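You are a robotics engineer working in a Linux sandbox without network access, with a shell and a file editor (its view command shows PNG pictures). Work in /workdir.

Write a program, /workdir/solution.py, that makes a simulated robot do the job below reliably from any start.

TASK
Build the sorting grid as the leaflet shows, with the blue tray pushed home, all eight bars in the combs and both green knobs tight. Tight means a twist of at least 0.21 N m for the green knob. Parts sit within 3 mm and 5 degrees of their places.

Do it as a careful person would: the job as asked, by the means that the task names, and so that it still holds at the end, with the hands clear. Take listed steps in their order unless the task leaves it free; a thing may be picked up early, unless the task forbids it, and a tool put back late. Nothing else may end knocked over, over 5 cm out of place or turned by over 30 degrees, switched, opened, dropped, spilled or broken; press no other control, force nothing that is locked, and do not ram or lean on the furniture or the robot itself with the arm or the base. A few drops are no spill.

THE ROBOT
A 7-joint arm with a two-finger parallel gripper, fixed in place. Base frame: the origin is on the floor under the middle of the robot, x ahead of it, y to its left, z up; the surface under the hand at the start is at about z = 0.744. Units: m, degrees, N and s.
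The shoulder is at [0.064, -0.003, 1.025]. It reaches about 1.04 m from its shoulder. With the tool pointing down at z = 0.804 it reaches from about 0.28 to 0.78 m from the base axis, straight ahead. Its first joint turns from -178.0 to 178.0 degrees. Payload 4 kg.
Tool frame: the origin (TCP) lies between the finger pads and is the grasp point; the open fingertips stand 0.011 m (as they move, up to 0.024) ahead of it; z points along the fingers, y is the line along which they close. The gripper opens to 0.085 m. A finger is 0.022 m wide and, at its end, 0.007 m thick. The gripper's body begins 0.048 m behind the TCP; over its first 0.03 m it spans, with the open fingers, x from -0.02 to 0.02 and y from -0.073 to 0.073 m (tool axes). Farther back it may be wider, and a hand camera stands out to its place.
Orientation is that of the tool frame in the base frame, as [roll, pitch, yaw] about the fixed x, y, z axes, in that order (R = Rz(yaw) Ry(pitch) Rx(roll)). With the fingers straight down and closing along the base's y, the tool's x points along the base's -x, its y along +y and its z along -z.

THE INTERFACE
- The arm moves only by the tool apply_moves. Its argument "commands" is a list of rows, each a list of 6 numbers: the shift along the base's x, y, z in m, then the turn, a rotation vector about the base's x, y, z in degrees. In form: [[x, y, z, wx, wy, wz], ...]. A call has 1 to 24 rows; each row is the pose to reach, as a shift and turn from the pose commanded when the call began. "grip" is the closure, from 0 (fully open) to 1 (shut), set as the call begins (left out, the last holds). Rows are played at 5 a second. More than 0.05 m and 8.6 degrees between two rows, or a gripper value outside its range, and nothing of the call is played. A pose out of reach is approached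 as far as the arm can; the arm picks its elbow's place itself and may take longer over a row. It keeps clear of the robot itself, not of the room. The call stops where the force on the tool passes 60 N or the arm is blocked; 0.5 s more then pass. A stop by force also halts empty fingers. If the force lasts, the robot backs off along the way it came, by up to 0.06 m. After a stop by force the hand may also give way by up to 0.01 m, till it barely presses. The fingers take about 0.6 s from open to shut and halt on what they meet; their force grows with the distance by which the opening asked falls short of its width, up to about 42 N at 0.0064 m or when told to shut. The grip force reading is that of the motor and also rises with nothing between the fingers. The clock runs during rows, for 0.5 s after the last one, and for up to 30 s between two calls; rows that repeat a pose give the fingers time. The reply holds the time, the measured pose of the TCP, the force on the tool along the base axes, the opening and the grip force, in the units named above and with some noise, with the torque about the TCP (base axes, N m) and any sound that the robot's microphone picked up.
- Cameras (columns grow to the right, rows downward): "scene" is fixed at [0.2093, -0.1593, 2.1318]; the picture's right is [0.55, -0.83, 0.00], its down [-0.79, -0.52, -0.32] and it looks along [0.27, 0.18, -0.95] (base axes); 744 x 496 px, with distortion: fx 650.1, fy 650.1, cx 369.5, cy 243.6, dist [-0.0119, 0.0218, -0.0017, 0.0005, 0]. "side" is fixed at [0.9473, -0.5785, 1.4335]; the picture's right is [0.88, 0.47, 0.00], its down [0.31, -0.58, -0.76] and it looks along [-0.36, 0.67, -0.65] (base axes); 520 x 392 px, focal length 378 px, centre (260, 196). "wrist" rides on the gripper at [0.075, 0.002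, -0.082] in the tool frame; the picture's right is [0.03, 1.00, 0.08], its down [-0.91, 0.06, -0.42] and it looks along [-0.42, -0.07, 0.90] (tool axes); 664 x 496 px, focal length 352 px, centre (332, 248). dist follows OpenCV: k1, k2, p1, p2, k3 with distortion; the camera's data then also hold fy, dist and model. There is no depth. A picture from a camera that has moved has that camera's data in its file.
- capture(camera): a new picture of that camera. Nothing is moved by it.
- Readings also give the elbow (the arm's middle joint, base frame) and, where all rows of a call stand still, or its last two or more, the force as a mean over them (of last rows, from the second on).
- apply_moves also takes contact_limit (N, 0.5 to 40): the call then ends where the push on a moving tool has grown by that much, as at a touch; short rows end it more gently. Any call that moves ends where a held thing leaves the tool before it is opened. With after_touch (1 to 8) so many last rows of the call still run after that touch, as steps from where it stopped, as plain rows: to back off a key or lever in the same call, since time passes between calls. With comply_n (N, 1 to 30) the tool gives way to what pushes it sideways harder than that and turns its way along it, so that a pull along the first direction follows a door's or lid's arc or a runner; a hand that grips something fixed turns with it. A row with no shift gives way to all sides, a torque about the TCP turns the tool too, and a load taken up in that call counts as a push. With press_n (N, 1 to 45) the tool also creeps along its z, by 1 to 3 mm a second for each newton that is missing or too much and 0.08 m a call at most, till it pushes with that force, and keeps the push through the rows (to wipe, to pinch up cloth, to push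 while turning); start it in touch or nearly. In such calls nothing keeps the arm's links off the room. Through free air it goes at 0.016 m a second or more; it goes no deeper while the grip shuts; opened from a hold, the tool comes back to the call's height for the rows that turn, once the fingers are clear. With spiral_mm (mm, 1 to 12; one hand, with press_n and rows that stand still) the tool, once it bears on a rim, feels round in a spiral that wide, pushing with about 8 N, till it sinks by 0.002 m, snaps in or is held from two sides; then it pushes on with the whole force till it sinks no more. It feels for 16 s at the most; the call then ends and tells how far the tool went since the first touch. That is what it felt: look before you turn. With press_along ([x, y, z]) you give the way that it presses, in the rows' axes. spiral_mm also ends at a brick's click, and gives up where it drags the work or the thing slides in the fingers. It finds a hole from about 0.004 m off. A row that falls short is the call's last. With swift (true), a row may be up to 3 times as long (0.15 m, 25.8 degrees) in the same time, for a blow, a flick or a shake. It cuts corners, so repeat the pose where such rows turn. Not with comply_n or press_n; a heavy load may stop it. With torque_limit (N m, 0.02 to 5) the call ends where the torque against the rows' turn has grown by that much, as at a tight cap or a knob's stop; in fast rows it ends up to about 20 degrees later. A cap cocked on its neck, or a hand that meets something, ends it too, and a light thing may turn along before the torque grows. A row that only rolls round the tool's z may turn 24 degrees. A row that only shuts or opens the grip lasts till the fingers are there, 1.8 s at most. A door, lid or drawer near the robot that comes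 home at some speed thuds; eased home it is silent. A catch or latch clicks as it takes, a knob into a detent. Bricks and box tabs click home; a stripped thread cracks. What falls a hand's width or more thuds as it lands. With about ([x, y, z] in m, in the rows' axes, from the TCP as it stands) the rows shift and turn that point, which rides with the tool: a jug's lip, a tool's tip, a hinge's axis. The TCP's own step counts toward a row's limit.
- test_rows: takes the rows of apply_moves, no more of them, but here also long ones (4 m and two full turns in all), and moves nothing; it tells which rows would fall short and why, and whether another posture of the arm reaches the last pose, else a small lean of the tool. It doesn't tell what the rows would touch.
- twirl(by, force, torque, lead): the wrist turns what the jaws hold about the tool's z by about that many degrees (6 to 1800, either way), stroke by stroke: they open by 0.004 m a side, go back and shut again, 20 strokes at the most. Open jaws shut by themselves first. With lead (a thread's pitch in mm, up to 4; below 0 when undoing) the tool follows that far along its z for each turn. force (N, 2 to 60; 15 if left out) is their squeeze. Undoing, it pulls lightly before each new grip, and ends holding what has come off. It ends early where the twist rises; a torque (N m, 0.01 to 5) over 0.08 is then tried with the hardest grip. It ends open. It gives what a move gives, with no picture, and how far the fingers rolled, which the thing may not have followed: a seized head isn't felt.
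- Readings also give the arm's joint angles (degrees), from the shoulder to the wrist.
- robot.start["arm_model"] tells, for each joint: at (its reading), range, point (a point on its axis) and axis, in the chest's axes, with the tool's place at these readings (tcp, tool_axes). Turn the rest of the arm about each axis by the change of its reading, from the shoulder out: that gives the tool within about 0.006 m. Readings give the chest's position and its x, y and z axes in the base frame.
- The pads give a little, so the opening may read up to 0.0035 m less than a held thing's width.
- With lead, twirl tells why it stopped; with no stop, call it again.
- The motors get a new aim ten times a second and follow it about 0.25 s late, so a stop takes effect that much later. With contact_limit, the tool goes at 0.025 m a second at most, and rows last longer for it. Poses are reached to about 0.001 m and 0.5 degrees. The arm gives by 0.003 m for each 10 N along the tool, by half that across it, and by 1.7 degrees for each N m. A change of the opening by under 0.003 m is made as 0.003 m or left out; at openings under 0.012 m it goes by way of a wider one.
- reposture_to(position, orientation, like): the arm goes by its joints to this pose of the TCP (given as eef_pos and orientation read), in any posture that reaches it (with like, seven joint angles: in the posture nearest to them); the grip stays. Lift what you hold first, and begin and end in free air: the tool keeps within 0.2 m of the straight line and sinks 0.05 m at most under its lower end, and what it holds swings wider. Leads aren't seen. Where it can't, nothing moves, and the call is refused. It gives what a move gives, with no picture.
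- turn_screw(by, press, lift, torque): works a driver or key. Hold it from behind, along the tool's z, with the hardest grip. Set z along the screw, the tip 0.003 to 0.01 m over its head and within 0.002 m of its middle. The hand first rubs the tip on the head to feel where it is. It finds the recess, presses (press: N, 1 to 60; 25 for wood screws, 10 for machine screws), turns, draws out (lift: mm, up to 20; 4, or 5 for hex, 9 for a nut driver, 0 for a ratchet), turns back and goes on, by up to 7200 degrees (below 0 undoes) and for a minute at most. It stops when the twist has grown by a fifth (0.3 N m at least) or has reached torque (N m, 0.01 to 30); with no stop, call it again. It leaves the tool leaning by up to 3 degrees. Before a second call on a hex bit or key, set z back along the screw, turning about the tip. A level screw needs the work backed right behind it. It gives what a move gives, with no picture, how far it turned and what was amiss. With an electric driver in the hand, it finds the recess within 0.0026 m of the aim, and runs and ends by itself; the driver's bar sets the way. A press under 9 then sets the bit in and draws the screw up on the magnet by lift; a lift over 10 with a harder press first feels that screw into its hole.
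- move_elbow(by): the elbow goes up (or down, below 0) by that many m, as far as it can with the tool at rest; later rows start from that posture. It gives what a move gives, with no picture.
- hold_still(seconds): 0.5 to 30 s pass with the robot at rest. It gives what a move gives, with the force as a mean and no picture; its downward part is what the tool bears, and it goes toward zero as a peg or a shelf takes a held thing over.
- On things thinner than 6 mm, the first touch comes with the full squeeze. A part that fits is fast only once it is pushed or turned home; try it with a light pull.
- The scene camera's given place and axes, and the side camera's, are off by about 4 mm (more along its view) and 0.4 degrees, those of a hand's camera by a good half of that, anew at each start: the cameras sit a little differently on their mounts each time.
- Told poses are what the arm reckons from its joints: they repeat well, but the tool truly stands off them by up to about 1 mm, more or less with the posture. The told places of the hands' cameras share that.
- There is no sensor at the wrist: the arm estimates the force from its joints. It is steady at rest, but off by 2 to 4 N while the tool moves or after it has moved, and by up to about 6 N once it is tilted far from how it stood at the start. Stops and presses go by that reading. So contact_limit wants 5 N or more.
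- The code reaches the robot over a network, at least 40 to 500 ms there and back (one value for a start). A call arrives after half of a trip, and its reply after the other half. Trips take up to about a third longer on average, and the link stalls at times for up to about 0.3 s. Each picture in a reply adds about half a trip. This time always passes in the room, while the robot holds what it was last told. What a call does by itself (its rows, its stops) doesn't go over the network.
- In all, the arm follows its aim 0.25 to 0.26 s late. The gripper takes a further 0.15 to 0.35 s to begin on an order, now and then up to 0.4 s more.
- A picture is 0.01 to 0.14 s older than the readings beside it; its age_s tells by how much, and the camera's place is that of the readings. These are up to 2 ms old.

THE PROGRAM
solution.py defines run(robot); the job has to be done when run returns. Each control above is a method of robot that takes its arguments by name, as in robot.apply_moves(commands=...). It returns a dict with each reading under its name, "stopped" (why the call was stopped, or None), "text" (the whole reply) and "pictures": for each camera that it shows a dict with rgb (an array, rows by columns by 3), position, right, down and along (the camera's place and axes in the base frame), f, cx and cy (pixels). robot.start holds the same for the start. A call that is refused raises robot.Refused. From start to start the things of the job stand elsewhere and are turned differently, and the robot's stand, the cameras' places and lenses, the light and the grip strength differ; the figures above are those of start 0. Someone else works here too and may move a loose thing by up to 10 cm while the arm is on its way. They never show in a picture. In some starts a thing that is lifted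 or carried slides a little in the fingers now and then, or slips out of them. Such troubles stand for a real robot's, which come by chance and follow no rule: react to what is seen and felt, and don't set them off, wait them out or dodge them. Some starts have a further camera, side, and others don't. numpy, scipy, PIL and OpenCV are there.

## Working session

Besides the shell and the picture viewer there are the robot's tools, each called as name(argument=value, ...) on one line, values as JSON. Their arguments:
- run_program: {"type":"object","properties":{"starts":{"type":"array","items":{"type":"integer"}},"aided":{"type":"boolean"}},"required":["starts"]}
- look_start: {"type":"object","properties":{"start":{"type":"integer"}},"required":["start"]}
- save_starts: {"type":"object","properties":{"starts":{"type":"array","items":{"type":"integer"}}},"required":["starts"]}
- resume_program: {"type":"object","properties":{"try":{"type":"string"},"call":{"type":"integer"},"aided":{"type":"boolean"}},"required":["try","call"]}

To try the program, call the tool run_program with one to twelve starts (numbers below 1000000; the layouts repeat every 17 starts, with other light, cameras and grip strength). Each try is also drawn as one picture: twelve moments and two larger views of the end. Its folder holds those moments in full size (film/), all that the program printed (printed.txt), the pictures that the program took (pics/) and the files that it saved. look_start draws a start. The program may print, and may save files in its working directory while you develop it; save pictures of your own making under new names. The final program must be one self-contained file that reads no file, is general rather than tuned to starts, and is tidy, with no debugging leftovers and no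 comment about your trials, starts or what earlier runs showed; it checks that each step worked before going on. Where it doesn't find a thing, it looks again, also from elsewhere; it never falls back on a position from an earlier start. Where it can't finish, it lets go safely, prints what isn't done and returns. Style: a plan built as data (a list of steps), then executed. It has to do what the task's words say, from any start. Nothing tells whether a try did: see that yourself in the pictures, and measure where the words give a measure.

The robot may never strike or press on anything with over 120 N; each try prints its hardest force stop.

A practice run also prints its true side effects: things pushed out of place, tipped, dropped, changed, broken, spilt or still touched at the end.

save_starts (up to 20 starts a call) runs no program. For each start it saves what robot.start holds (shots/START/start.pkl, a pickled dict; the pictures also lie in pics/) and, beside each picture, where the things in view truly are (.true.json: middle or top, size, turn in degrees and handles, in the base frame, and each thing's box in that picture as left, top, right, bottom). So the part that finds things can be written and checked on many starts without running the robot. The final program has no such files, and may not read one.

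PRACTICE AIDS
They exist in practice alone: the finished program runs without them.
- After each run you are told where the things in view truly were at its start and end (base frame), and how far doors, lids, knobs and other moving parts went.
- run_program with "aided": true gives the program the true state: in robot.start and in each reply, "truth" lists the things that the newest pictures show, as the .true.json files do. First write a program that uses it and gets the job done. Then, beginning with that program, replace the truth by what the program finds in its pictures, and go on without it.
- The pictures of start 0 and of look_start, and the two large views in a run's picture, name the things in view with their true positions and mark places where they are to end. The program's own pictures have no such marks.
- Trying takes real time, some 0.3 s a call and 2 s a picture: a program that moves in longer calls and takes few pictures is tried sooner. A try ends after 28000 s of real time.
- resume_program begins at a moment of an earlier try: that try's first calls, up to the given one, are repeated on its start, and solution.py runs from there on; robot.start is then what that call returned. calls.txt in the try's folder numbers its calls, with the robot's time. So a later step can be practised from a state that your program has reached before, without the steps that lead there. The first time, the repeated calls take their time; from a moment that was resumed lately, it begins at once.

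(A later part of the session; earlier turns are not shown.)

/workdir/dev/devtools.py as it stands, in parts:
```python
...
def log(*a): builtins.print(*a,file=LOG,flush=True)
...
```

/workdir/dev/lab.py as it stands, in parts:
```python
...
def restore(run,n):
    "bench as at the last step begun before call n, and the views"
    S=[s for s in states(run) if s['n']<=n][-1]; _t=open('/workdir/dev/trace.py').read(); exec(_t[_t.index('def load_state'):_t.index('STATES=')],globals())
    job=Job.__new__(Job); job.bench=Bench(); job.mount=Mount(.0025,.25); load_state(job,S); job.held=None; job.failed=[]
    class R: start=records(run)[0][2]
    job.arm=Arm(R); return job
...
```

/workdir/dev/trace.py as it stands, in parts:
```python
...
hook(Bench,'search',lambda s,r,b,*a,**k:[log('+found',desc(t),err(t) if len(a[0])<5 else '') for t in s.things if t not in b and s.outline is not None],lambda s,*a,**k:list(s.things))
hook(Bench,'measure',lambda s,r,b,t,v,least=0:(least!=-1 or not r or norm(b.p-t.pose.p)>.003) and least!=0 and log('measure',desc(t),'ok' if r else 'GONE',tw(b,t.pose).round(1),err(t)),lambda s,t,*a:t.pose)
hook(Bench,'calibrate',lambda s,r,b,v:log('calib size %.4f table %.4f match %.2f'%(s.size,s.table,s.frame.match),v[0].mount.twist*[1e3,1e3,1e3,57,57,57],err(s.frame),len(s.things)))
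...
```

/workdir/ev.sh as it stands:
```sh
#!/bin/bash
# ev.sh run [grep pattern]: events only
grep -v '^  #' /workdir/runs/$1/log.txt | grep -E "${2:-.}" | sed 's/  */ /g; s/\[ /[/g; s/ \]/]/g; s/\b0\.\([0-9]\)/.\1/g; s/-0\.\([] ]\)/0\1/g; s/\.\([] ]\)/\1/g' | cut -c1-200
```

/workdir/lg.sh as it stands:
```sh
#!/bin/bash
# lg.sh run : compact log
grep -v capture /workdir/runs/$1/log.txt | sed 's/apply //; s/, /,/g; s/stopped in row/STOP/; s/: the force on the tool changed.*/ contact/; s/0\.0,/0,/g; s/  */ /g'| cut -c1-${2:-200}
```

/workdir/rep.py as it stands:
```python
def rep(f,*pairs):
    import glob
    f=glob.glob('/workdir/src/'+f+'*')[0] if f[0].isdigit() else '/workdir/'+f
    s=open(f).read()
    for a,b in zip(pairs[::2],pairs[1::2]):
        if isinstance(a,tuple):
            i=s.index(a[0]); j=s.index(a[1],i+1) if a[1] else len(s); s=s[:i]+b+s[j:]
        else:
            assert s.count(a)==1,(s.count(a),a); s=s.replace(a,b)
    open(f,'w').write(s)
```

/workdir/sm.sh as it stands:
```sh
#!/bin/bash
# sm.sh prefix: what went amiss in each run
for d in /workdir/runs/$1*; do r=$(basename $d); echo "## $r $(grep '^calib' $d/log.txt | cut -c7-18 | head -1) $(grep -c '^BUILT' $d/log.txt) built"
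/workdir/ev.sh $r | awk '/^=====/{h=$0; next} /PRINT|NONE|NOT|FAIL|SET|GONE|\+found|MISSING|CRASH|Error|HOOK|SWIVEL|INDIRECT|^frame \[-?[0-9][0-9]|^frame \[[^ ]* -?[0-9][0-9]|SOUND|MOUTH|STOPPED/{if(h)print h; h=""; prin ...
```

run_program(starts=[1,7,8,9,10,11,12,13,14,15,16], aided=true)

```text
start 1: the program ran to its end; ended at 1108 s after 572 calls; force stops 0; side effects: none; picture: runs/018_start1/film.png
truly, at the start (base frame, m): brown grid frame middle [0.539, 0.348, 0.79], turned -40.0 degrees; blue catch tray middle [0.424, 0.19, 0.765], turned 56.0 degrees; black comb middle [0.237, 0.287, 0.764], turned -116.0 degrees; yellow clamp strip middle [0.26, 0.383, 0.768], turned 42.0 degrees; grid bar middle [0.308, 0.586, 0.752], turned 61.0 degrees; grid bar middle [0.407, 0.474, 0.769], turned 127.0 degrees; grid bar middle [0.488, 0.561, 0.752], turned -37.0 degrees; grid bar middle [0.414, 0.553, 0.769], turned 141.0 degrees; black comb middle [0.703, -0.072, 0.763], turned 57.0 degrees; yellow clamp strip middle [0.649, 0.093, 0.768], turned 44.0 degrees; grid bar middle [0.819, 0.135, 0.752], turned 42.0 degrees; grid bar middle [0.625, 0.168, 0.756], turned 176.0 degrees; grid bar middle [0.74, 0.244, 0.769], turned 140.0 degrees; grid bar middle [0.769, 0.279, 0.769], turned 140.0 degrees; green knob middle [0.135, 0.395, 0.765], turned -123.0 degrees; green knob middle [0.584, 0.075, 0.765], turned -25.0 degrees
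truly, at the end (base frame, m): brown grid frame middle [0.539, 0.348, 0.79], turned -40.0 degrees; blue catch tray middle [0.527, 0.334, 0.774], turned -40.0 degrees; black comb middle [0.602, 0.293, 0.807], turned -40.0 degrees; yellow clamp strip middle [0.474, 0.403, 0.822], turned 140.0 degrees; grid bar middle [0.52, 0.327, 0.81], turned -41.0 degrees; grid bar middle [0.58, 0.396, 0.81], turned -41.0 degrees; grid bar middle [0.555, 0.369, 0.81], turned -41.0 degrees; grid bar middle [0.508, 0.313, 0.81], turned -41.0 degrees; black comb middle [0.474, 0.402, 0.807], turned 140.0 degrees; yellow clamp strip middle [0.602, 0.293, 0.822], turned -40.0 degrees; grid bar middle [0.498, 0.298, 0.81], turned -41.0 degrees; grid bar middle [0.568, 0.382, 0.81], turned 139.0 degrees; grid bar middle [0.544, 0.354, 0.81], turned 139.0 degrees; grid bar middle [0.533, 0.34, 0.81], turned 139.0 degrees; green knob middle [0.527, 0.148, 0.757], turned 140.0 degrees; green knob middle [0.609, 0.288, 0.839], turned -128.0 degrees

start 7: the program ran to its end; ended at 2399 s after 1050 calls; force stops 0; side effects: none; picture: runs/018_start7/film.png
truly, at the start (base frame, m): brown grid frame middle [0.586, 0.407, 0.781], turned -51.0 degrees; blue catch tray middle [0.413, 0.273, 0.759], turned 74.0 degrees; black comb middle [0.715, 0.197, 0.759], turned -125.0 degrees; yellow clamp strip middle [0.772, 0.254, 0.763], turned 76.0 degrees; grid bar middle [0.373, 0.484, 0.763], turned -56.0 degrees; grid bar middle [0.145, 0.558, 0.748], turned -115.0 degrees; grid bar middle [0.438, 0.528, 0.763], turned -56.0 degrees; grid bar middle [0.266, 0.566, 0.748], turned 43.0 degrees; black comb middle [0.653, -0.038, 0.755], turned 19.0 degrees; yellow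 clamp strip middle [0.6, 0.131, 0.763], turned 50.0 degrees; grid bar middle [0.215, 0.377, 0.763], turned 133.0 degrees; grid bar middle [0.22, 0.429, 0.762], turned -50.0 degrees; grid bar middle [0.626, 0.199, 0.748], turned -53.0 degrees; grid bar middle [0.301, 0.456, 0.763], turned 133.0 degrees; green knob middle [0.136, 0.456, 0.752], turned 128.0 degrees; green knob middle [0.691, 0.087, 0.76], turned 21.0 degrees
truly, at the end (base frame, m): brown grid frame middle [0.586, 0.407, 0.781], turned -51.0 degrees; blue catch tray middle [0.573, 0.397, 0.766], turned -51.0 degrees; black comb middle [0.632, 0.351, 0.795], turned -51.0 degrees; yellow clamp strip middle [0.772, 0.254, 0.763], turned 76.0 degrees; grid bar middle [0.373, 0.484, 0.763], turned -56.0 degrees; grid bar middle [0.145, 0.558, 0.748], turned -115.0 degrees; grid bar middle [0.339, 0.36, 0.748], turned -141.0 degrees; grid bar middle [0.266, 0.566, 0.748], turned 43.0 degrees; black comb middle [0.54, 0.463, 0.795], turned 129.0 degrees; yellow clamp strip middle [0.6, 0.131, 0.763], turned 50.0 degrees; grid bar middle [0.215, 0.377, 0.763], turned 133.0 degrees; grid bar middle [0.22, 0.429, 0.762], turned -50.0 degrees; grid bar middle [0.61, 0.221, 0.748], turned 129.0 degrees; grid bar middle [0.301, 0.456, 0.763], turned 133.0 degrees; green knob middle [0.136, 0.456, 0.752], turned 128.0 degrees; green knob middle [0.691, 0.087, 0.76], turned 21.0 degrees

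start 8: the program ran to its end; ended at 1542 s after 558 calls; force stops 0; side effects: none; picture: runs/018_start8/film.png
truly, at the start (base frame, m): brown grid frame middle [0.261, 0.506, 0.772], turned 165.0 degrees; blue catch tray middle [0.265, 0.318, 0.75], turned 77.0 degrees; black comb middle [0.085, 0.274, 0.749], turned -69.0 degrees; yellow clamp strip middle [0.056, 0.371, 0.754], turned 133.0 degrees; grid bar middle [0.049, 0.453, 0.753], turned -9.0 degrees; grid bar middle [0.031, 0.495, 0.753], turned 171.0 degrees; grid bar middle [0.068, 0.547, 0.753], turned -11.0 degrees; grid bar middle [-0.035, 0.613, 0.738], turned -175.0 degrees; black comb middle [0.564, 0.246, 0.749], turned -85.0 degrees; yellow clamp strip middle [0.503, 0.337, 0.754], turned -76.0 degrees; grid bar middle [0.406, 0.496, 0.738], turned -95.0 degrees; grid bar middle [0.686, 0.263, 0.738], turned -108.0 degrees; grid bar middle [0.625, 0.537, 0.738], turned -111.0 degrees; grid bar middle [0.655, 0.375, 0.738], turned 179.0 degrees; green knob middle [-0.068, 0.334, 0.751], turned -103.0 degrees; green knob middle [0.476, 0.269, 0.751], turned 98.0 degrees
truly, at the end (base frame, m): brown grid frame middle [0.272, 0.504, 0.772], turned -15.0 degrees; blue catch tray middle [0.267, 0.488, 0.757], turned -15.0 degrees; black comb middle [0.344, 0.485, 0.787], turned -15.0 degrees; yellow clamp strip middle [0.344, 0.485, 0.8], turned -15.0 degrees; grid bar middle [0.28, 0.527, 0.789], turned 165.0 degrees; grid bar middle [0.276, 0.512, 0.789], turned -15.0 degrees; grid bar middle [0.284, 0.543, 0.789], turned 165.0 degrees; grid bar middle [0.272, 0.496, 0.789], turned -15.0 degrees; black comb middle [0.201, 0.523, 0.787], turned 165.0 degrees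; yellow clamp strip middle [0.201, 0.523, 0.8], turned 165.0 degrees; grid bar middle [0.288, 0.558, 0.789], turned 165.0 degrees; grid bar middle [0.259, 0.449, 0.789], turned 165.0 degrees; grid bar middle [0.268, 0.481, 0.789], turned 165.0 degrees; grid bar middle [0.263, 0.465, 0.789], turned 165.0 degrees; green knob middle [0.194, 0.525, 0.815], turned -22.0 degrees; green knob middle [0.351, 0.483, 0.815], turned -81.0 degrees

start 9: the program ran to its end; ended at 1461 s after 650 calls; force stops 0; side effects: none; picture: runs/018_start9/film.png
truly, at the start (base frame, m): brown grid frame middle [0.596, 0.319, 0.772], turned -29.0 degrees; blue catch tray middle [0.486, 0.176, 0.749], turned -138.0 degrees; black comb middle [0.633, -0.017, 0.746], turned 67.0 degrees; yellow clamp strip middle [0.7, 0.056, 0.751], turned 41.0 degrees; grid bar middle [0.394, 0.384, 0.737], turned -40.0 degrees; grid bar middle [0.41, 0.473, 0.753], turned -38.0 degrees; grid bar middle [0.562, 0.508, 0.737], turned -36.0 degrees; grid bar middle [0.445, 0.611, 0.737], turned -155.0 degrees; black comb middle [0.227, 0.33, 0.747], turned 54.0 degrees; yellow clamp strip middle [0.279, 0.369, 0.751], turned -133.0 degrees; grid bar middle [0.755, 0.154, 0.753], turned 136.0 degrees; grid bar middle [0.934, 0.265, 0.737], turned -90.0 degrees; grid bar middle [0.881, 0.135, 0.737], turned 22.0 degrees; grid bar middle [0.788, 0.343, 0.737], turned -41.0 degrees; green knob middle [0.287, 0.514, 0.741], turned -78.0 degrees; green knob middle [0.315, 0.26, 0.749], turned 92.0 degrees
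truly, at the end (base frame, m): brown grid frame middle [0.596, 0.32, 0.772], turned -29.0 degrees; blue catch tray middle [0.589, 0.304, 0.757], turned -29.0 degrees; black comb middle [0.665, 0.282, 0.788], turned -29.0 degrees; yellow clamp strip middle [0.666, 0.282, 0.802], turned -29.0 degrees; grid bar middle [0.626, 0.371, 0.79], turned -29.0 degrees; grid bar middle [0.585, 0.298, 0.79], turned 151.0 degrees; grid bar middle [0.609, 0.342, 0.79], turned -29.0 degrees; grid bar middle [0.591, 0.314, 0.79], turned 151.0 degrees; black comb middle [0.528, 0.357, 0.788], turned 151.0 degrees; yellow clamp strip middle [0.528, 0.357, 0.802], turned 151.0 degrees; grid bar middle [0.601, 0.327, 0.79], turned 151.0 degrees; grid bar middle [0.567, 0.268, 0.79], turned 151.0 degrees; grid bar middle [0.577, 0.282, 0.79], turned -29.0 degrees; grid bar middle [0.615, 0.358, 0.79], turned 151.0 degrees; green knob middle [0.521, 0.361, 0.817], turned 163.0 degrees; green knob middle [0.672, 0.278, 0.817], turned -15.0 degrees

start 10: the program ran to its end; ended at 1102 s after 442 calls; force stops 0; side effects: none; picture: runs/018_start10/film.png
truly, at the start (base frame, m): brown grid frame middle [0.61, 0.172, 0.787], turned -50.0 degrees; blue catch tray middle [0.495, 0.056, 0.763], turned -142.0 degrees; black comb middle [0.326, 0.151, 0.762], turned 28.0 degrees; yellow clamp strip middle [0.348, 0.26, 0.765], turned 54.0 degrees; grid bar middle [0.438, 0.331, 0.767], turned 133.0 degrees; grid bar middle [0.47, 0.36, 0.767], turned 133.0 degrees; grid bar middle [0.501, 0.39, 0.767], turned 133.0 degrees; grid bar middle [0.47, 0.222, 0.751], turned 37.0 degrees; black comb middle [0.593, -0.135, 0.762], turned -148.0 degrees; yellow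 clamp strip middle [0.648, -0.072, 0.765], turned 43.0 degrees; grid bar middle [0.721, -0.025, 0.767], turned 122.0 degrees; grid bar middle [0.758, -0.001, 0.767], turned -58.0 degrees; grid bar middle [0.839, -0.12, 0.751], turned -97.0 degrees; grid bar middle [0.704, 0.102, 0.751], turned 40.0 degrees; green knob middle [0.507, 0.509, 0.755], turned -24.0 degrees; green knob middle [0.699, -0.282, 0.755], turned 48.0 degrees
truly, at the end (base frame, m): brown grid frame middle [0.61, 0.172, 0.787], turned -50.0 degrees; blue catch tray middle [0.597, 0.16, 0.772], turned -50.0 degrees; black comb middle [0.662, 0.109, 0.804], turned -50.0 degrees; yellow clamp strip middle [0.348, 0.26, 0.765], turned 54.0 degrees; grid bar middle [0.618, 0.177, 0.807], turned 130.0 degrees; grid bar middle [0.603, 0.166, 0.807], turned 130.0 degrees; grid bar middle [0.589, 0.155, 0.807], turned 130.0 degrees; grid bar middle [0.657, 0.213, 0.807], turned -50.0 degrees; black comb middle [0.558, 0.235, 0.804], turned 130.0 degrees; yellow clamp strip middle [0.648, -0.072, 0.765], turned 43.0 degrees; grid bar middle [0.644, 0.199, 0.807], turned 130.0 degrees; grid bar middle [0.631, 0.189, 0.807], turned -50.0 degrees; grid bar middle [0.576, 0.144, 0.807], turned 129.0 degrees; grid bar middle [0.682, 0.093, 0.751], turned 40.0 degrees; green knob middle [0.507, 0.509, 0.755], turned -24.0 degrees; green knob middle [0.699, -0.282, 0.755], turned 48.0 degrees

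start 11: the program ran to its end; ended at 1339 s after 629 calls; force stops 0; side effects: none; picture: runs/018_start11/film.png
truly, at the start (base frame, m): brown grid frame middle [0.232, 0.577, 0.774], turned 0.0 degrees; blue catch tray middle [0.211, 0.369, 0.751], turned 88.0 degrees; black comb middle [-0.047, 0.317, 0.75], turned -85.0 degrees; yellow clamp strip middle [0.012, 0.418, 0.754], turned 92.0 degrees; grid bar middle [-0.01, 0.495, 0.755], turned -169.0 degrees; grid bar middle [-0.018, 0.535, 0.755], turned -169.0 degrees; grid bar middle [0.096, 0.556, 0.74], turned -89.0 degrees; grid bar middle [-0.121, 0.665, 0.74], turned 46.0 degrees; black comb middle [0.415, 0.337, 0.75], turned -74.0 degrees; yellow clamp strip middle [0.414, 0.396, 0.754], turned 97.0 degrees; grid bar middle [0.472, 0.672, 0.744], turned -115.0 degrees; grid bar middle [0.604, 0.366, 0.74], turned -108.0 degrees; grid bar middle [0.426, 0.463, 0.74], turned -9.0 degrees; grid bar middle [0.576, 0.551, 0.74], turned 87.0 degrees; green knob middle [-0.147, 0.349, 0.744], turned 168.0 degrees; green knob middle [0.278, 0.465, 0.744], turned 176.0 degrees
truly, at the end (base frame, m): brown grid frame middle [0.232, 0.578, 0.774], turned 0.0 degrees; blue catch tray middle [0.233, 0.561, 0.759], turned 0.0 degrees; black comb middle [0.156, 0.577, 0.79], turned -180.0 degrees; yellow clamp strip middle [0.156, 0.577, 0.803], turned -180.0 degrees; grid bar middle [0.234, 0.586, 0.792], turned 0.0 degrees; grid bar middle [0.234, 0.603, 0.792], turned 1.0 degrees; grid bar middle [0.234, 0.636, 0.792], turned -180.0 degrees; grid bar middle [0.234, 0.536, 0.792], turned 1.0 degrees; black comb middle [0.309, 0.579, 0.79], turned 0.0 degrees; yellow clamp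 strip middle [0.309, 0.578, 0.803], turned 0.0 degrees; grid bar middle [0.232, 0.57, 0.792], turned -179.0 degrees; grid bar middle [0.232, 0.52, 0.792], turned -179.0 degrees; grid bar middle [0.233, 0.62, 0.792], turned 0.0 degrees; grid bar middle [0.233, 0.553, 0.792], turned 1.0 degrees; green knob middle [0.148, 0.577, 0.818], turned -21.0 degrees; green knob middle [0.316, 0.578, 0.818], turned 38.0 degrees

start 12: the program ran to its end; ended at 431 s after 280 calls; force stops 0; side effects: none; picture: runs/018_start12/film.png
truly, at the start (base frame, m): brown grid frame middle [0.64, 0.255, 0.779], turned 44.0 degrees; blue catch tray middle [0.48, 0.145, 0.756], turned 45.0 degrees; black comb middle [0.282, 0.3, 0.755], turned 31.0 degrees; yellow clamp strip middle [0.359, 0.327, 0.758], turned 48.0 degrees; grid bar middle [0.515, 0.381, 0.754], turned -36.0 degrees; grid bar middle [0.324, 0.504, 0.744], turned 105.0 degrees; grid bar middle [0.477, 0.472, 0.76], turned 132.0 degrees; grid bar middle [0.508, 0.5, 0.76], turned 131.0 degrees; black comb middle [0.553, -0.03, 0.755], turned 36.0 degrees; yellow clamp strip middle [0.649, 0.003, 0.758], turned 46.0 degrees; grid bar middle [0.828, 0.013, 0.747], turned 149.0 degrees; grid bar middle [0.726, -0.062, 0.751], turned -120.0 degrees; grid bar middle [0.704, 0.072, 0.744], turned -47.0 degrees; grid bar middle [0.911, 0.163, 0.744], turned -127.0 degrees; green knob middle [0.363, 0.211, 0.748], turned 60.0 degrees; green knob middle [0.714, -0.166, 0.748], turned -50.0 degrees
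truly, at the end (base frame, m): brown grid frame middle [0.609, 0.296, 0.787], turned -41.0 degrees; blue catch tray middle [0.489, 0.154, 0.756], turned -40.0 degrees; black comb middle [0.282, 0.3, 0.755], turned 31.0 degrees; yellow clamp strip middle [0.359, 0.327, 0.758], turned 48.0 degrees; grid bar middle [0.513, 0.38, 0.754], turned -39.0 degrees; grid bar middle [0.324, 0.504, 0.744], turned 105.0 degrees; grid bar middle [0.477, 0.473, 0.76], turned 132.0 degrees; grid bar middle [0.508, 0.501, 0.76], turned 131.0 degrees; black comb middle [0.553, -0.03, 0.755], turned 36.0 degrees; yellow clamp strip middle [0.649, 0.003, 0.758], turned 46.0 degrees; grid bar middle [0.828, 0.013, 0.747], turned 149.0 degrees; grid bar middle [0.726, -0.062, 0.751], turned -120.0 degrees; grid bar middle [0.704, 0.072, 0.744], turned -47.0 degrees; grid bar middle [0.911, 0.163, 0.744], turned -127.0 degrees; green knob middle [0.363, 0.211, 0.748], turned 60.0 degrees; green knob middle [0.714, -0.166, 0.748], turned -50.0 degrees

start 13: the program ran to its end; ended at 221 s after 106 calls; force stops 0; side effects: none; picture: runs/018_start13/film.png
truly, at the start (base frame, m): brown grid frame middle [0.576, -0.137, 0.782], turned 13.0 degrees; blue catch tray middle [0.351, -0.094, 0.757], turned 4.0 degrees; black comb middle [0.324, 0.117, 0.756], turned 5.0 degrees; yellow clamp strip middle [0.411, 0.122, 0.76], turned -176.0 degrees; grid bar middle [0.485, 0.222, 0.755], turned 109.0 degrees; grid bar middle [0.449, 0.087, 0.744], turned -82.0 degrees; grid bar middle [0.563, 0.192, 0.76], turned -81.0 degrees; grid bar middle [0.707, 0.186, 0.745], turned -124.0 degrees; black comb middle [0.357, -0.385, 0.756], turned -178.0 degrees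; yellow clamp strip middle [0.452, -0.333, 0.76], turned 179.0 degrees; grid bar middle [0.491, -0.402, 0.745], turned -85.0 degrees; grid bar middle [0.647, -0.415, 0.745], turned 10.0 degrees; grid bar middle [0.631, -0.314, 0.762], turned 93.0 degrees; grid bar middle [0.534, -0.457, 0.748], turned -85.0 degrees; green knob middle [0.528, 0.02, 0.749], turned 36.0 degrees; green knob middle [0.381, -0.538, 0.749], turned 147.0 degrees
truly, at the end (base frame, m): brown grid frame middle [0.576, -0.137, 0.782], turned 13.0 degrees; blue catch tray middle [0.351, -0.094, 0.757], turned 4.0 degrees; black comb middle [0.324, 0.117, 0.756], turned 5.0 degrees; yellow clamp strip middle [0.411, 0.122, 0.76], turned -176.0 degrees; grid bar middle [0.485, 0.222, 0.755], turned 109.0 degrees; grid bar middle [0.449, 0.087, 0.744], turned -82.0 degrees; grid bar middle [0.563, 0.192, 0.76], turned -81.0 degrees; grid bar middle [0.707, 0.186, 0.745], turned -124.0 degrees; black comb middle [0.357, -0.385, 0.756], turned -178.0 degrees; yellow clamp strip middle [0.452, -0.333, 0.76], turned 179.0 degrees; grid bar middle [0.491, -0.402, 0.745], turned -85.0 degrees; grid bar middle [0.647, -0.415, 0.745], turned 10.0 degrees; grid bar middle [0.631, -0.314, 0.762], turned 93.0 degrees; grid bar middle [0.534, -0.457, 0.748], turned -85.0 degrees; green knob middle [0.528, 0.02, 0.749], turned 36.0 degrees; green knob middle [0.381, -0.538, 0.749], turned 147.0 degrees

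start 14: the program ran to its end; ended at 363 s after 159 calls; force stops 0; side effects: none; picture: runs/018_start14/film.png
truly, at the start (base frame, m): brown grid frame middle [0.517, -0.081, 0.785], turned -85.0 degrees; blue catch tray middle [0.343, -0.108, 0.76], turned -1.0 degrees; black comb middle [0.321, 0.157, 0.759], turned -179.0 degrees; yellow clamp strip middle [0.415, 0.11, 0.763], turned 1.0 degrees; grid bar middle [0.317, 0.285, 0.748], turned -7.0 degrees; grid bar middle [0.546, 0.157, 0.764], turned 97.0 degrees; grid bar middle [0.588, 0.162, 0.764], turned 97.0 degrees; grid bar middle [0.689, 0.177, 0.752], turned 175.0 degrees; black comb middle [0.302, -0.426, 0.759], turned -2.0 degrees; yellow clamp strip middle [0.41, -0.298, 0.763], turned -175.0 degrees; grid bar middle [0.648, -0.197, 0.748], turned -85.0 degrees; grid bar middle [0.532, -0.31, 0.764], turned -89.0 degrees; grid bar middle [0.495, -0.422, 0.757], turned 78.0 degrees; grid bar middle [0.681, -0.369, 0.748], turned 56.0 degrees; green knob middle [0.436, 0.264, 0.752], turned 87.0 degrees; green knob middle [0.55, -0.423, 0.752], turned -154.0 degrees
truly, at the end (base frame, m): brown grid frame middle [0.62, -0.029, 0.785], turned 85.0 degrees; blue catch tray middle [0.321, -0.124, 0.76], turned -3.0 degrees; black comb middle [0.321, 0.157, 0.759], turned -179.0 degrees; yellow clamp strip middle [0.415, 0.11, 0.763], turned 1.0 degrees; grid bar middle [0.317, 0.285, 0.748], turned -7.0 degrees; grid bar middle [0.629, 0.168, 0.766], turned 6.0 degrees; grid bar middle [0.585, 0.172, 0.764], turned 92.0 degrees; grid bar middle [0.69, 0.191, 0.752], turned 172.0 degrees; black comb middle [0.302, -0.426, 0.759], turned -2.0 degrees; yellow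 clamp strip middle [0.41, -0.298, 0.763], turned -175.0 degrees; grid bar middle [0.507, -0.176, 0.748], turned -9.0 degrees; grid bar middle [0.532, -0.31, 0.764], turned -89.0 degrees; grid bar middle [0.495, -0.422, 0.757], turned 78.0 degrees; grid bar middle [0.681, -0.369, 0.748], turned 56.0 degrees; green knob middle [0.436, 0.264, 0.752], turned 87.0 degrees; green knob middle [0.55, -0.423, 0.752], turned -154.0 degrees

start 15: the program ran to its end; ended at 223 s after 106 calls; force stops 0; side effects: none; picture: runs/018_start15/film.png
truly, at the start (base frame, m): brown grid frame middle [0.566, 0.39, 0.782], turned 143.0 degrees; blue catch tray middle [0.401, 0.247, 0.757], turned 42.0 degrees; black comb middle [0.231, 0.411, 0.755], turned 42.0 degrees; yellow clamp strip middle [0.315, 0.436, 0.758], turned 55.0 degrees; grid bar middle [0.668, 0.191, 0.762], turned 137.0 degrees; grid bar middle [0.216, 0.584, 0.745], turned -154.0 degrees; grid bar middle [0.728, 0.256, 0.762], turned 137.0 degrees; grid bar middle [0.367, 0.691, 0.745], turned 10.0 degrees; black comb middle [0.559, 0.087, 0.755], turned 58.0 degrees; yellow clamp strip middle [0.584, 0.137, 0.758], turned -121.0 degrees; grid bar middle [0.344, 0.505, 0.762], turned 138.0 degrees; grid bar middle [0.374, 0.538, 0.762], turned 138.0 degrees; grid bar middle [0.777, 0.068, 0.745], turned 75.0 degrees; grid bar middle [0.433, 0.605, 0.762], turned 138.0 degrees; green knob middle [0.168, 0.38, 0.749], turned 153.0 degrees; green knob middle [0.675, -0.039, 0.749], turned 32.0 degrees
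truly, at the end (base frame, m): brown grid frame middle [0.566, 0.39, 0.782], turned 143.0 degrees; blue catch tray middle [0.401, 0.247, 0.757], turned 42.0 degrees; black comb middle [0.231, 0.411, 0.755], turned 42.0 degrees; yellow clamp strip middle [0.315, 0.436, 0.758], turned 55.0 degrees; grid bar middle [0.668, 0.191, 0.762], turned 137.0 degrees; grid bar middle [0.216, 0.584, 0.745], turned -154.0 degrees; grid bar middle [0.728, 0.256, 0.762], turned 137.0 degrees; grid bar middle [0.367, 0.691, 0.745], turned 10.0 degrees; black comb middle [0.559, 0.087, 0.755], turned 58.0 degrees; yellow clamp strip middle [0.584, 0.137, 0.758], turned -121.0 degrees; grid bar middle [0.344, 0.505, 0.762], turned 138.0 degrees; grid bar middle [0.374, 0.538, 0.762], turned 138.0 degrees; grid bar middle [0.777, 0.068, 0.745], turned 75.0 degrees; grid bar middle [0.433, 0.605, 0.762], turned 138.0 degrees; green knob middle [0.168, 0.38, 0.749], turned 153.0 degrees; green knob middle [0.675, -0.039, 0.749], turned 32.0 degrees

start 16: the program ran to its end; ended at 1292 s after 578 calls; force stops 0; side effects: none; picture: runs/018_start16/film.png
truly, at the start (base frame, m): brown grid frame middle [0.514, -0.2, 0.775], turned 84.0 degrees; blue catch tray middle [0.335, -0.199, 0.752], turned -3.0 degrees; black comb middle [0.304, 0.049, 0.752], turned 168.0 degrees; yellow clamp strip middle [0.375, -0.002, 0.756], turned 10.0 degrees; grid bar middle [0.446, 0.058, 0.741], turned -109.0 degrees; grid bar middle [0.575, 0.121, 0.741], turned -7.0 degrees; grid bar middle [0.557, 0.024, 0.756], turned 71.0 degrees; grid bar middle [0.596, 0.011, 0.756], turned 71.0 degrees; black comb middle [0.268, -0.386, 0.752], turned -16.0 degrees;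 yellow clamp strip middle [0.358, -0.377, 0.756], turned 145.0 degrees; grid bar middle [0.405, -0.587, 0.741], turned -25.0 degrees; grid bar middle [0.501, -0.392, 0.755], turned 102.0 degrees; grid bar middle [0.469, -0.53, 0.741], turned 170.0 degrees; grid bar middle [0.553, -0.434, 0.756], turned 81.0 degrees; green knob middle [0.372, 0.159, 0.745], turned -144.0 degrees; green knob middle [0.328, -0.475, 0.753], turned -65.0 degrees
truly, at the end (base frame, m): brown grid frame middle [0.512, -0.198, 0.775], turned -96.0 degrees; blue catch tray middle [0.495, -0.197, 0.76], turned -96.0 degrees; black comb middle [0.52, -0.123, 0.79], turned 84.0 degrees; yellow clamp strip middle [0.504, -0.274, 0.804], turned -96.0 degrees; grid bar middle [0.504, -0.198, 0.793], turned 84.0 degrees; grid bar middle [0.472, -0.195, 0.793], turned -96.0 degrees; grid bar middle [0.536, -0.201, 0.793], turned -96.0 degrees; grid bar middle [0.553, -0.202, 0.793], turned -96.0 degrees; black comb middle [0.505, -0.273, 0.79], turned -95.0 degrees; yellow clamp strip middle [0.519, -0.123, 0.804], turned 84.0 degrees; grid bar middle [0.456, -0.193, 0.793], turned -96.0 degrees; grid bar middle [0.569, -0.204, 0.793], turned 85.0 degrees; grid bar middle [0.488, -0.195, 0.793], turned 85.0 degrees; grid bar middle [0.52, -0.199, 0.793], turned 84.0 degrees; green knob middle [0.52, -0.115, 0.818], turned -137.0 degrees; green knob middle [0.504, -0.281, 0.818], turned -121.0 degrees
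```

```bash
cd /workdir; ./sm.sh 018 90 13 | grep -v 'take the hand\|is built' | sed 's/^===== /=/; s/stopped in row [0-9]*: //; s/; the commanded.*//; s/PRINT Trouble/T/'
```

```text
## 018_start1 size 1.0753  13 built
=push the tray home #88 t170/178
HOOK Traceback (most recent call last):
TypeError: <lambda>() takes from 5 to 6 positional arguments but 7 were given
=put on the right comb #101 t194/199
HOOK Traceback (most recent call last):
TypeError: <lambda>() takes from 5 to 6 positional arguments but 7 were given
=put on the left comb #128 t238/241
HOOK Traceback (most recent call last):
TypeError: <lambda>() takes from 5 to 6 positional arguments but 7 were given
=lay in bar 1 #154 t281/282
pick FAILED
HOOK Traceback (most recent call last):
TypeError: <lambda>() takes from 5 to 6 positional arguments but 7 were given
## 018_start10 size 1.0377  10 built
=push the tray home #93 t175/194
HOOK Traceback (most recent call last):
TypeError: <lambda>() takes from 5 to 6 positional arguments but 7 were given
=put on the right comb #106 t197/212
HOOK Traceback (most recent call last):
TypeError: <lambda>() takes from 5 to 6 positional arguments but 7 were given
=put on the left comb #132 t239/250
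HOOK Traceback (most recent call last):
TypeError: <lambda>() takes from 5 to 6 positional arguments but 7 were given
=lay in bar 1 #161 t292/295
grasp bar cost 33.5 open 57 tips [62 0 -4] pitch 0 roll 0 SWIVEL -48 r .65 cpu32.2
pick FAILED
measure bar(685,149,13.0|-7)t-14.2 GONE [-6 -2.8 7.3 0 -1 .9] err[4.6 -56.1 -6.8] tilt9
## 018_start11 size 0.9751  15 built
=slide the tray into the frame #54 t112/125
SET ASIDE
=push the tray home #109 t204/208
HOOK Traceback (most recent call last):
TypeError: <lambda>() takes from 5 to 6 positional arguments but 7 were given
=put on the right comb #122 t227/225
STOPPED 136 the held thing left the tool
T: the comb slipped out of the fingers
STOPPED 158 the held thing left the tool
T: the comb slipped out of the fingers
+found comb(417,332,9.7|13)t3.6 err[.4 -3.1 -1.4]
HOOK Traceback (most recent call last):
TypeError: <lambda>() takes from 5 to 6 positional arguments but 7 were given
## 018_start12 size 1.0053  0 built
=slide the tray into the frame #60 t119/142
grasp NONE frame(640,256,.0|44)t0.0 cpu0.2
grasp NONE frame(640,256,.0|44)t0.0 cpu0.3
STOPPED 69 the held thing left the tool
T: the frame slipped out of the fingers
T: the frame is not to be seen
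MOUTH False [0 0 0]
T: the tray did not go into the frame
T: the frame is not to be seen
MOUTH False [0 0 0]
T: the tray did not go into the frame
T: the frame is not to be seen
MOUTH False [0 0 0]
## 018_start13 size 1.0724  0 built
=slide the tray into the frame #58 t122/129
grasp NONE frame(575,-138,.0|13)t0.0 cpu0.4
grasp NONE frame(575,-138,.0|13)t0.0 cpu0.4
pick FAILED
T: the frame could not be picked up
grasp NONE frame(575,-138,.2|13)t0.0 cpu0.4
grasp NONE frame(575,-138,.2|13)t0.0 cpu0.4
pick FAILED
T: the frame could not be picked up
grasp NONE frame(575,-137,.4|13)t0.0 cpu0.4
grasp NONE frame(575,-137,.4|13)t0.0 cpu0.4
pick FAILED
T: the frame could not be picked up
## 018_start14 size 1.0508  0 built
=slide the tray into the frame #59 t126/132
STOPPED 69 the held thing left the tool
T: the frame slipped out of the fingers
frame [-20.7 29.6 -57.6 -152.7] m0.73 err[.8 .3 -2.2]
measure bar(546,158,17.7|100)t-10.0 GONE [1.4 -.4 -5.4 -.1 3.3 2.6] err[7.3 -40.7 5] tilt9
measure rack(562,163,.1|10)t-1.6 GONE [-5.6 4.2 0 0 0 2.9] 
+found rack(377,167,.3|88)t2.8 
T: the bar is no longer there
STOPPED 96 the held thing left the tool
STOPPED 100 the held thing left the tool
T: the frame is not to be seen
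T: the frame is not to be seen
SET ASIDE
## 018_start15 size 1.0619  0 built
=slide the tray into the frame #54 t114/123
pick FAILED
T: the frame could not be picked up
pick FAILED
T: the frame could not be picked up
pick FAILED
T: the frame could not be picked up
pick FAILED
T: the frame could not be picked up
PRINT Not done: slide the tray into the frame; push the tray home; put on the right comb; 
## 018_start16 size 0.9631  15 built
=push the tray home #114 t237/242
HOOK Traceback (most recent call last):
TypeError: <lambda>() takes from 5 to 6 positional arguments but 7 were given
=put on the right comb #127 t259/258
HOOK Traceback (most recent call last):
TypeError: <lambda>() takes from 5 to 6 positional arguments but 7 were given
=put on the left comb #156 t312/303
HOOK Traceback (most recent call last):
TypeError: <lambda>() takes from 5 to 6 positional arguments but 7 were given
=lay in bar 1 #187 t387/379
HOOK Traceback (most recent call last):
TypeError: <lambda>() takes from 5 to 6 positional arguments but 7 were given
=lay in bar 2 #214 t429/413
## 018_start7 size 0.9231  3 built
=push the tray home #86 t174/175
HOOK Traceback (most recent call last):
TypeError: <lambda>() takes from 5 to 6 positional arguments but 7 were given
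=put on the right comb #99 t200/194
HOOK Traceback (most recent call last):
TypeError: <lambda>() takes from 5 to 6 positional arguments but 7 were given
=put on the left comb #126 t252/242
HOOK Traceback (most recent call last):
TypeError: <lambda>() takes from 5 to 6 positional arguments but 7 were given
=lay in bar 1 #152 t302/287
grasp bar cost 10.4 open 25 tips [0 0 -4] pitch 0 roll -0 INDIRECT r .65 cpu9.5
SET ASIDE
grasp bar cost 10.4 open 25 tips [0 0 -4] pitch 0 roll -0 INDIRECT r .60 cpu6.1
## 018_start8 size 0.9435  15 built
=slide the tray into the frame #51 t130/133
grasp NONE frame(261,506,.0|165)t0.0 cpu0.4
grasp NONE frame(261,506,.0|165)t0.0 cpu0.3
=push the tray home #107 t260/251
HOOK Traceback (most recent call last):
TypeError: <lambda>() takes from 5 to 6 positional arguments but 7 were given
=put on the right comb #120 t287/270
HOOK Traceback (most recent call last):
TypeError: <lambda>() takes from 5 to 6 positional arguments but 7 were given
=put on the left comb #147 t347/320
HOOK Traceback (most recent call last):
TypeError: <lambda>() takes from 5 to 6 positional arguments but 7 were given
=lay in bar 1 #178 t412/371
## 018_start9 size 0.9982  15 built
=push the tray home #94 t189/192
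STOPPED 101 the held thing left the tool
HOOK Traceback (most recent call last):
TypeError: <lambda>() takes from 5 to 6 positional arguments but 7 were given
=put on the right comb #107 t214/211
HOOK Traceback (most recent call last):
TypeError: <lambda>() takes from 5 to 6 positional arguments but 7 were given
=put on the left comb #134 t263/255
HOOK Traceback (most recent call last):
TypeError: <lambda>() takes from 5 to 6 positional arguments but 7 were given
=lay in bar 1 #164 t322/303
STOPPED 180 the held thing left the tool
T: the bar slipped out of the fingers
```

```bash
cd /workdir && python - <<'E'
from rep import rep
rep('dev/trace.py','lambda s,r,b,t,v,least=0:','lambda s,r,b,t,v,least=0,f=None:')
E
cat > sm.sh <<'E'
#!/bin/bash
# sm.sh glob: what went amiss in each run
for d in /workdir/runs/$1; do r=$(basename $d); echo "## $r $(grep '^calib' $d/log.txt | cut -c12-16 | head -1) $(grep -c '^BUILT' $d/log.txt) built"
/workdir/ev.sh $r | grep -v 'HOOK Trace\|<lambda>() takes\|is built' | sed 's/stopped in row [0-9]*: //; s/; the commanded.*//; s/PRINT Trouble/T/' | awk '/^=====/{h="="$2" "$3" "$4" "$5" "$6; next} /PRINT|^T:|NONE|NOT|FAIL|SET|GONE|\+found|MISSING|CRASH|Error|HOOK|SWIVEL|INDIRECT|^frame \[-?[0-9][0-9]|^frame \[[^ ]* -?[0-9][0-9]|SOUND|MOUTH|STOPPED/{if(h)print h; h=""; print}' | cut -c1-${2:-100} | head -${3:-25}; done
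E
for r in 1 10 9 11 8 16; do ./sm.sh 018_start$r 90 26; done
```

```text
## 018_start1 1.075 13 built
=lay in bar 1 #154
pick FAILED
=lay in bar 5 #274
measure bar(414,560,24.3|128)t-2.6 GONE [4.2 -5.9 1.3 0 -.1 -13.2] err[-17.7 -.6 -1.1] til
=lay in bar 6 #307
+found bar(425,546,23.6|128)t3.5 err[.5 0 -.4] tilt9
=put on the right clamp
STOPPED 417 it sank and bears again, or is held from two sides
=tighten the right knob #452
review knob NOT [-2.9 2 -5.8 0 0 6.7]
T: the knob met something on its way
SET ASIDE
T: the knob met something on its way
SET ASIDE
T: the knob met something on its way
SET ASIDE
PRINT Not done: tighten the right knob; tighten the left knob; take the hand away
## 018_start10 1.037 10 built
=lay in bar 1 #161
grasp bar cost 33.5 open 57 tips [62 0 -4] pitch 0 roll 0 SWIVEL -48 r .65 cpu32.2
pick FAILED
measure bar(685,149,13.0|-7)t-14.2 GONE [-6 -2.8 7.3 0 -1 .9] err[4.6 -56.1 -6.8] tilt9
+found bar(682,93,6.1|39)t2.9 err[0 .3 .2] tilt9
grasp NONE bar(682,93,6.4|39)t3.7 cpu58.7
=lay in bar 2 #209
grasp NONE bar(682,93,5.7|40)t3.9 cpu52.4
=lay in bar 3 #239
grasp NONE bar(682,93,5.7|40)t3.7 cpu58.3
=lay in bar 4 #269
grasp NONE bar(682,93,6.3|39)t3.1 cpu63.3
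=lay in bar 5 #299
grasp NONE bar(682,93,5.7|40)t4.0 cpu59.2
=lay in bar 6 #329
grasp NONE bar(682,93,6.0|39)t3.6 cpu68.0
=lay in bar 7 #359
grasp NONE bar(682,93,5.7|40)t3.9 cpu62.7
grasp bar cost 16.9 open 44 tips [-7 0 1] pitch 28 roll -0 SWIVEL -35 r .79 cpu0.7
pick FAILED
measure bar(842,-112,6.3|108)t-.0 GONE [4.2 -5.8 .2 -.2 -.3 -9.7] err[-10.1 .1 0] tilt13
+found bar(845,-121,5.9|108)t2.0 err[-1.3 .2 .4] tilt13
=lay in bar 8 #409
grasp NONE bar(682,93,6.0|39)t3.5 cpu74.0
T: the hand can't get at the bar
grasp NONE bar(682,93,6.1|39)t3.5 cpu74.5
## 018_start9 0.998 15 built
=push the tray home #94
STOPPED 101 the held thing left the tool
=lay in bar 1 #164
STOPPED 180 the held thing left the tool
T: the bar slipped out of the fingers
SOUND 199 []
STOPPED 199 the held thing left the tool
T: the bar slipped out of the fingers
+found bar(558,500,12.0|143)t1.1 err[2 -7.2 -5.7] tilt36
review bar NOT [3.1 -1.2 5.7 0 -4.9 -.4]
+found bar(778,341,6.3|137)t4.0 err[.5 -.4 -.1] tilt149
=lay in bar 5 #342
STOPPED 356 the held thing left the tool
T: the bar slipped out of the fingers
+found bar(409,470,17.3|144)t3.7 err[.2 -2.4 4.9] tilt9
=lay in bar 8 #446
grasp bar cost 23.3 open 56 tips [-24 0 3] pitch 42 roll -0 SWIVEL -48 r .91 cpu0.4
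pick FAILED
pick FAILED
=put on the left clamp
STOPPED 549 the held thing left the tool
T: the strip slipped out of the fingers
+found strip(386,369,-.6|-42)t5.6 err[-1 -.3 1.3]
## 018_start11 0.975 15 built
=slide the tray into the
SET ASIDE
=put on the right comb
STOPPED 136 the held thing left the tool
T: the comb slipped out of the fingers
STOPPED 158 the held thing left the tool
T: the comb slipped out of the fingers
+found comb(417,332,9.7|13)t3.6 err[.4 -3.1 -1.4]
=put on the left comb
+found comb(-46,310,7.3|5)t3.4 
=lay in bar 8 #467
pick FAILED
measure bar(604,368,12.5|72)t-6.3 GONE [2.1 0 7 0 -.1 .4] err[83.9 -42.7 -6.5] tilt172
+found bar(671,434,6.1|72)t1.6 err[-.3 -.2 .3] tilt172
## 018_start8 0.943 15 built
=slide the tray into the
grasp NONE frame(261,506,.0|165)t0.0 cpu0.4
grasp NONE frame(261,506,.0|165)t0.0 cpu0.3
=lay in bar 5 #298
pick FAILED
measure bar(-36,610,14.6|6)t-6.0 GONE [-.2 -1.4 8.2 0 -1.2 .3] err[69.5 53.2 -12.1] tilt15
+found bar(28,668,6.6|10)t1.9 err[-.1 1.7 -1.5] tilt155
## 018_start16 0.963 15 built
=lay in bar 6 #330
pick FAILED
measure bar(575,122,14.3|172)t-6.0 GONE [-.1 -.1 7.4 0 -.2 0] err[-90.6 -40.7 -7.4] tilt17
+found bar(669,150,6.5|173)t2.0 err[-1.3 .1 .1] tilt175
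=put on the left clamp
STOPPED 476 the held thing left the tool
T: the strip slipped out of the fingers
+found strip(351,-371,17.4|-125)t5.3 err[.1 .7 -.5]
```

```bash
cd /workdir && for r in 12 14 15; do ./lg.sh 018_start$r 140 | sed -n '/slide the tray/,/PRINT/p' | grep -v "contact_limit\|'grip': 0"; done; grep -h leaflets runs/018_*/log.txt
```

```text
===== slide the tray into the frame #60 t119/142
frame goal [ 0. 0. -90.] cpu0.6
grasp NONE frame(640,256,0.0|44)t0.0 cpu0.2
grasp frame cost 0.7 open 50 tips [79. 4. 14.] pitch 0 roll 0 r 0.63 cpu0.1
grasp NONE frame(640,256,0.0|44)t0.0 cpu0.3
grasp frame cost 0.7 open 50 tips [-79. 4. 14.] pitch 0 roll 0 r 0.63 cpu0.1
 # 62 (21,[-56.3,64.9,-236.3,-60.3,-13.6,111.4]) t127/148 [580.4 203.2 873.1] F [ 0.8 1.2 -0.4] w49.9 
 # 63 (3,[0,0,-59.0,-0,0,0.0]) t128/149 [580.9 203.2 813.8] F [ 0.4 -0.4 0.9] w49.9 
 # 67 (3,[0,0,0,0,0,0.0]) {'grip': 1.0} t134/153 [580.4 203.3 775. ] F [ 1.3 -0.2 1.4] w37.2 
 # 68 (24,[-52.9,50.5,86.8,-5.7,13.1,-41.0]) t139/159 [528.1 255. 863.2] F [ -1.7 0.5 -12.2] w38.7 
 # 69 (24,[59.7,61.4,-69.7,-5.2,-13.4,-48.5]) t142/162 [564.8 336.9 864. ] F [ 0. -0.2 -1.5] w0.0 STOP 13: the held thing left the tool; the
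STOPPED 69 STOP 13: the held thing left the tool; the commanded pose is now the measured on
PRINT Trouble: the frame slipped out of the fingers
PRINT Not done: slide the tray into the frame; push the tray home; put on the right comb; put on the left comb; lay in bar 1; lay in bar 2; 
===== slide the tray into the frame #59 t126/132
frame goal [ 0. 0. 180.] cpu0.7
grasp frame cost 1.0 open 52 tips [83. 4. 15.] pitch 0 roll 0 r 0.46 cpu0.1
grasp frame cost 0.8 open 52 tips [83. 4. 15.] pitch 0 roll -0 r 0.46 cpu0.0
grasp frame cost 0.9 open 52 tips [-83. 4. 15.] pitch 0 roll 0 r 0.46 cpu0.0
grasp frame cost 1.0 open 52 tips [-83. 4. 15.] pitch 0 roll -0 r 0.46 cpu0.1
 # 61 (12,[73.8,13.4,-235.3,-18.0,48.8,22.6]) t132/136 [ 520. -164.4 876.9] F [-0.5 0.6 4.3] w52.1 
 # 62 (3,[0,0,-58.2,0,0,0.0]) t133/137 [ 520.4 -165. 819.2] F [ 2.1 -0.4 3.1] w52.4 
 # 66 (3,[0,0,0,0,0,0.0]) {'grip': 1.0} t139/142 [ 519.5 -164.5 780.4] F [-1.2 -2.1 8. ] w38.9 
 # 67 (24,[-74.9,-9.0,90.6,-13.8,3.9,-41.0]) t145/148 [ 444. -174. 870.] F [ -0.4 -1.4 -14.5] w42.1 
 # 68 (24,[-19.2,164.6,0,0,0,-90.0]) t150/154 [426.7 -10.9 873.1] F [ 2.1 -1.1 -5.1] w8.1 
 # 69 (24,[89.0,9.9,-73.7,-12.6,-7.1,-48.5]) t154/158 [513.2 12.5 842.6] F [-0.7 -1.9 3.2] w0.0 STOP 18: the held thing left the tool; the c
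STOPPED 69 STOP 18: the held thing left the tool; the commanded pose is now the measured on
PRINT Trouble: the frame slipped out of the fingers
PRINT Not done: slide the tray into the frame; push the tray home; put on the right comb; put on the left comb; lay in bar 1; lay in bar 2; 
===== slide the tray into the frame #54 t114/123
frame goal [ 0. 0. 180.] cpu0.8
grasp frame cost 1.0 open 53 tips [83. 4. 15.] pitch 0 roll -0 r 0.64 cpu0.1
grasp frame cost 0.8 open 53 tips [83. 4. 15.] pitch 0 roll 0 r 0.64 cpu0.1
grasp frame cost 0.9 open 53 tips [-83. 4. 15.] pitch 0 roll -0 r 0.64 cpu0.1
grasp frame cost 0.9 open 53 tips [-83. 4. 15.] pitch 0 roll 0 r 0.64 cpu0.1
 # 56 (12,[39.4,67.1,-233.5,-48.5,18.6,24.2]) t121/131 [629.8 336.2 872.8] F [ 0.4 0.8 -1.6] w53.0 
 # 57 (3,[0,0,-57.9,-0,-0,-0.0]) t122/131 [629.1 336. 815.2] F [-0.9 0.4 -0.8] w53.0 
 # 61 (3,[-0,0,40,0,0,0.0]) t128/136 [629.6 335.3 815.1] F [ 0.5 1. -1. ] w53.0 
pick FAILED
PRINT Trouble: the frame could not be picked up
PRINT Not done: slide the tray into the frame; push the tray home; put on the right comb; put on the left comb; lay in bar 1; lay in bar 2; 
leaflets ([-0.26, 0.19], '0.50', '[-0.08  0.16  0.  ]')
leaflets ([-0.23, 0.22], '0.50', '[-0.03  0.16  0.  ]')
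leaflets ([-0.22, 0.25], '0.50', '[-0.05  0.12  0.  ]')
leaflets ([-0.21, 0.19], '0.50', '[0.14 0.06 0.  ]')
leaflets ([-0.2, 0.26], '0.50', '[0.13 0.   0.  ]')
leaflets ([-0.25, 0.22], '0.50', '[-0.01 -0.17 -0.  ]')
leaflets ([-0.22, 0.24], '0.50', '[ 0.   -0.15 -0.  ]')
leaflets ([-0.17, 0.29], '0.50', '[-0.07 -0.12  0.  ]')
leaflets ([-0.23, 0.23], '0.50', '[-0.05  0.1  -0.  ]')
leaflets ([-0.21, 0.25], '0.50', '[-0.01 -0.11 -0.  ]')
leaflets ([-0.22, 0.24], '0.51', '[ 0.01  0.19 -0.  ]')
```

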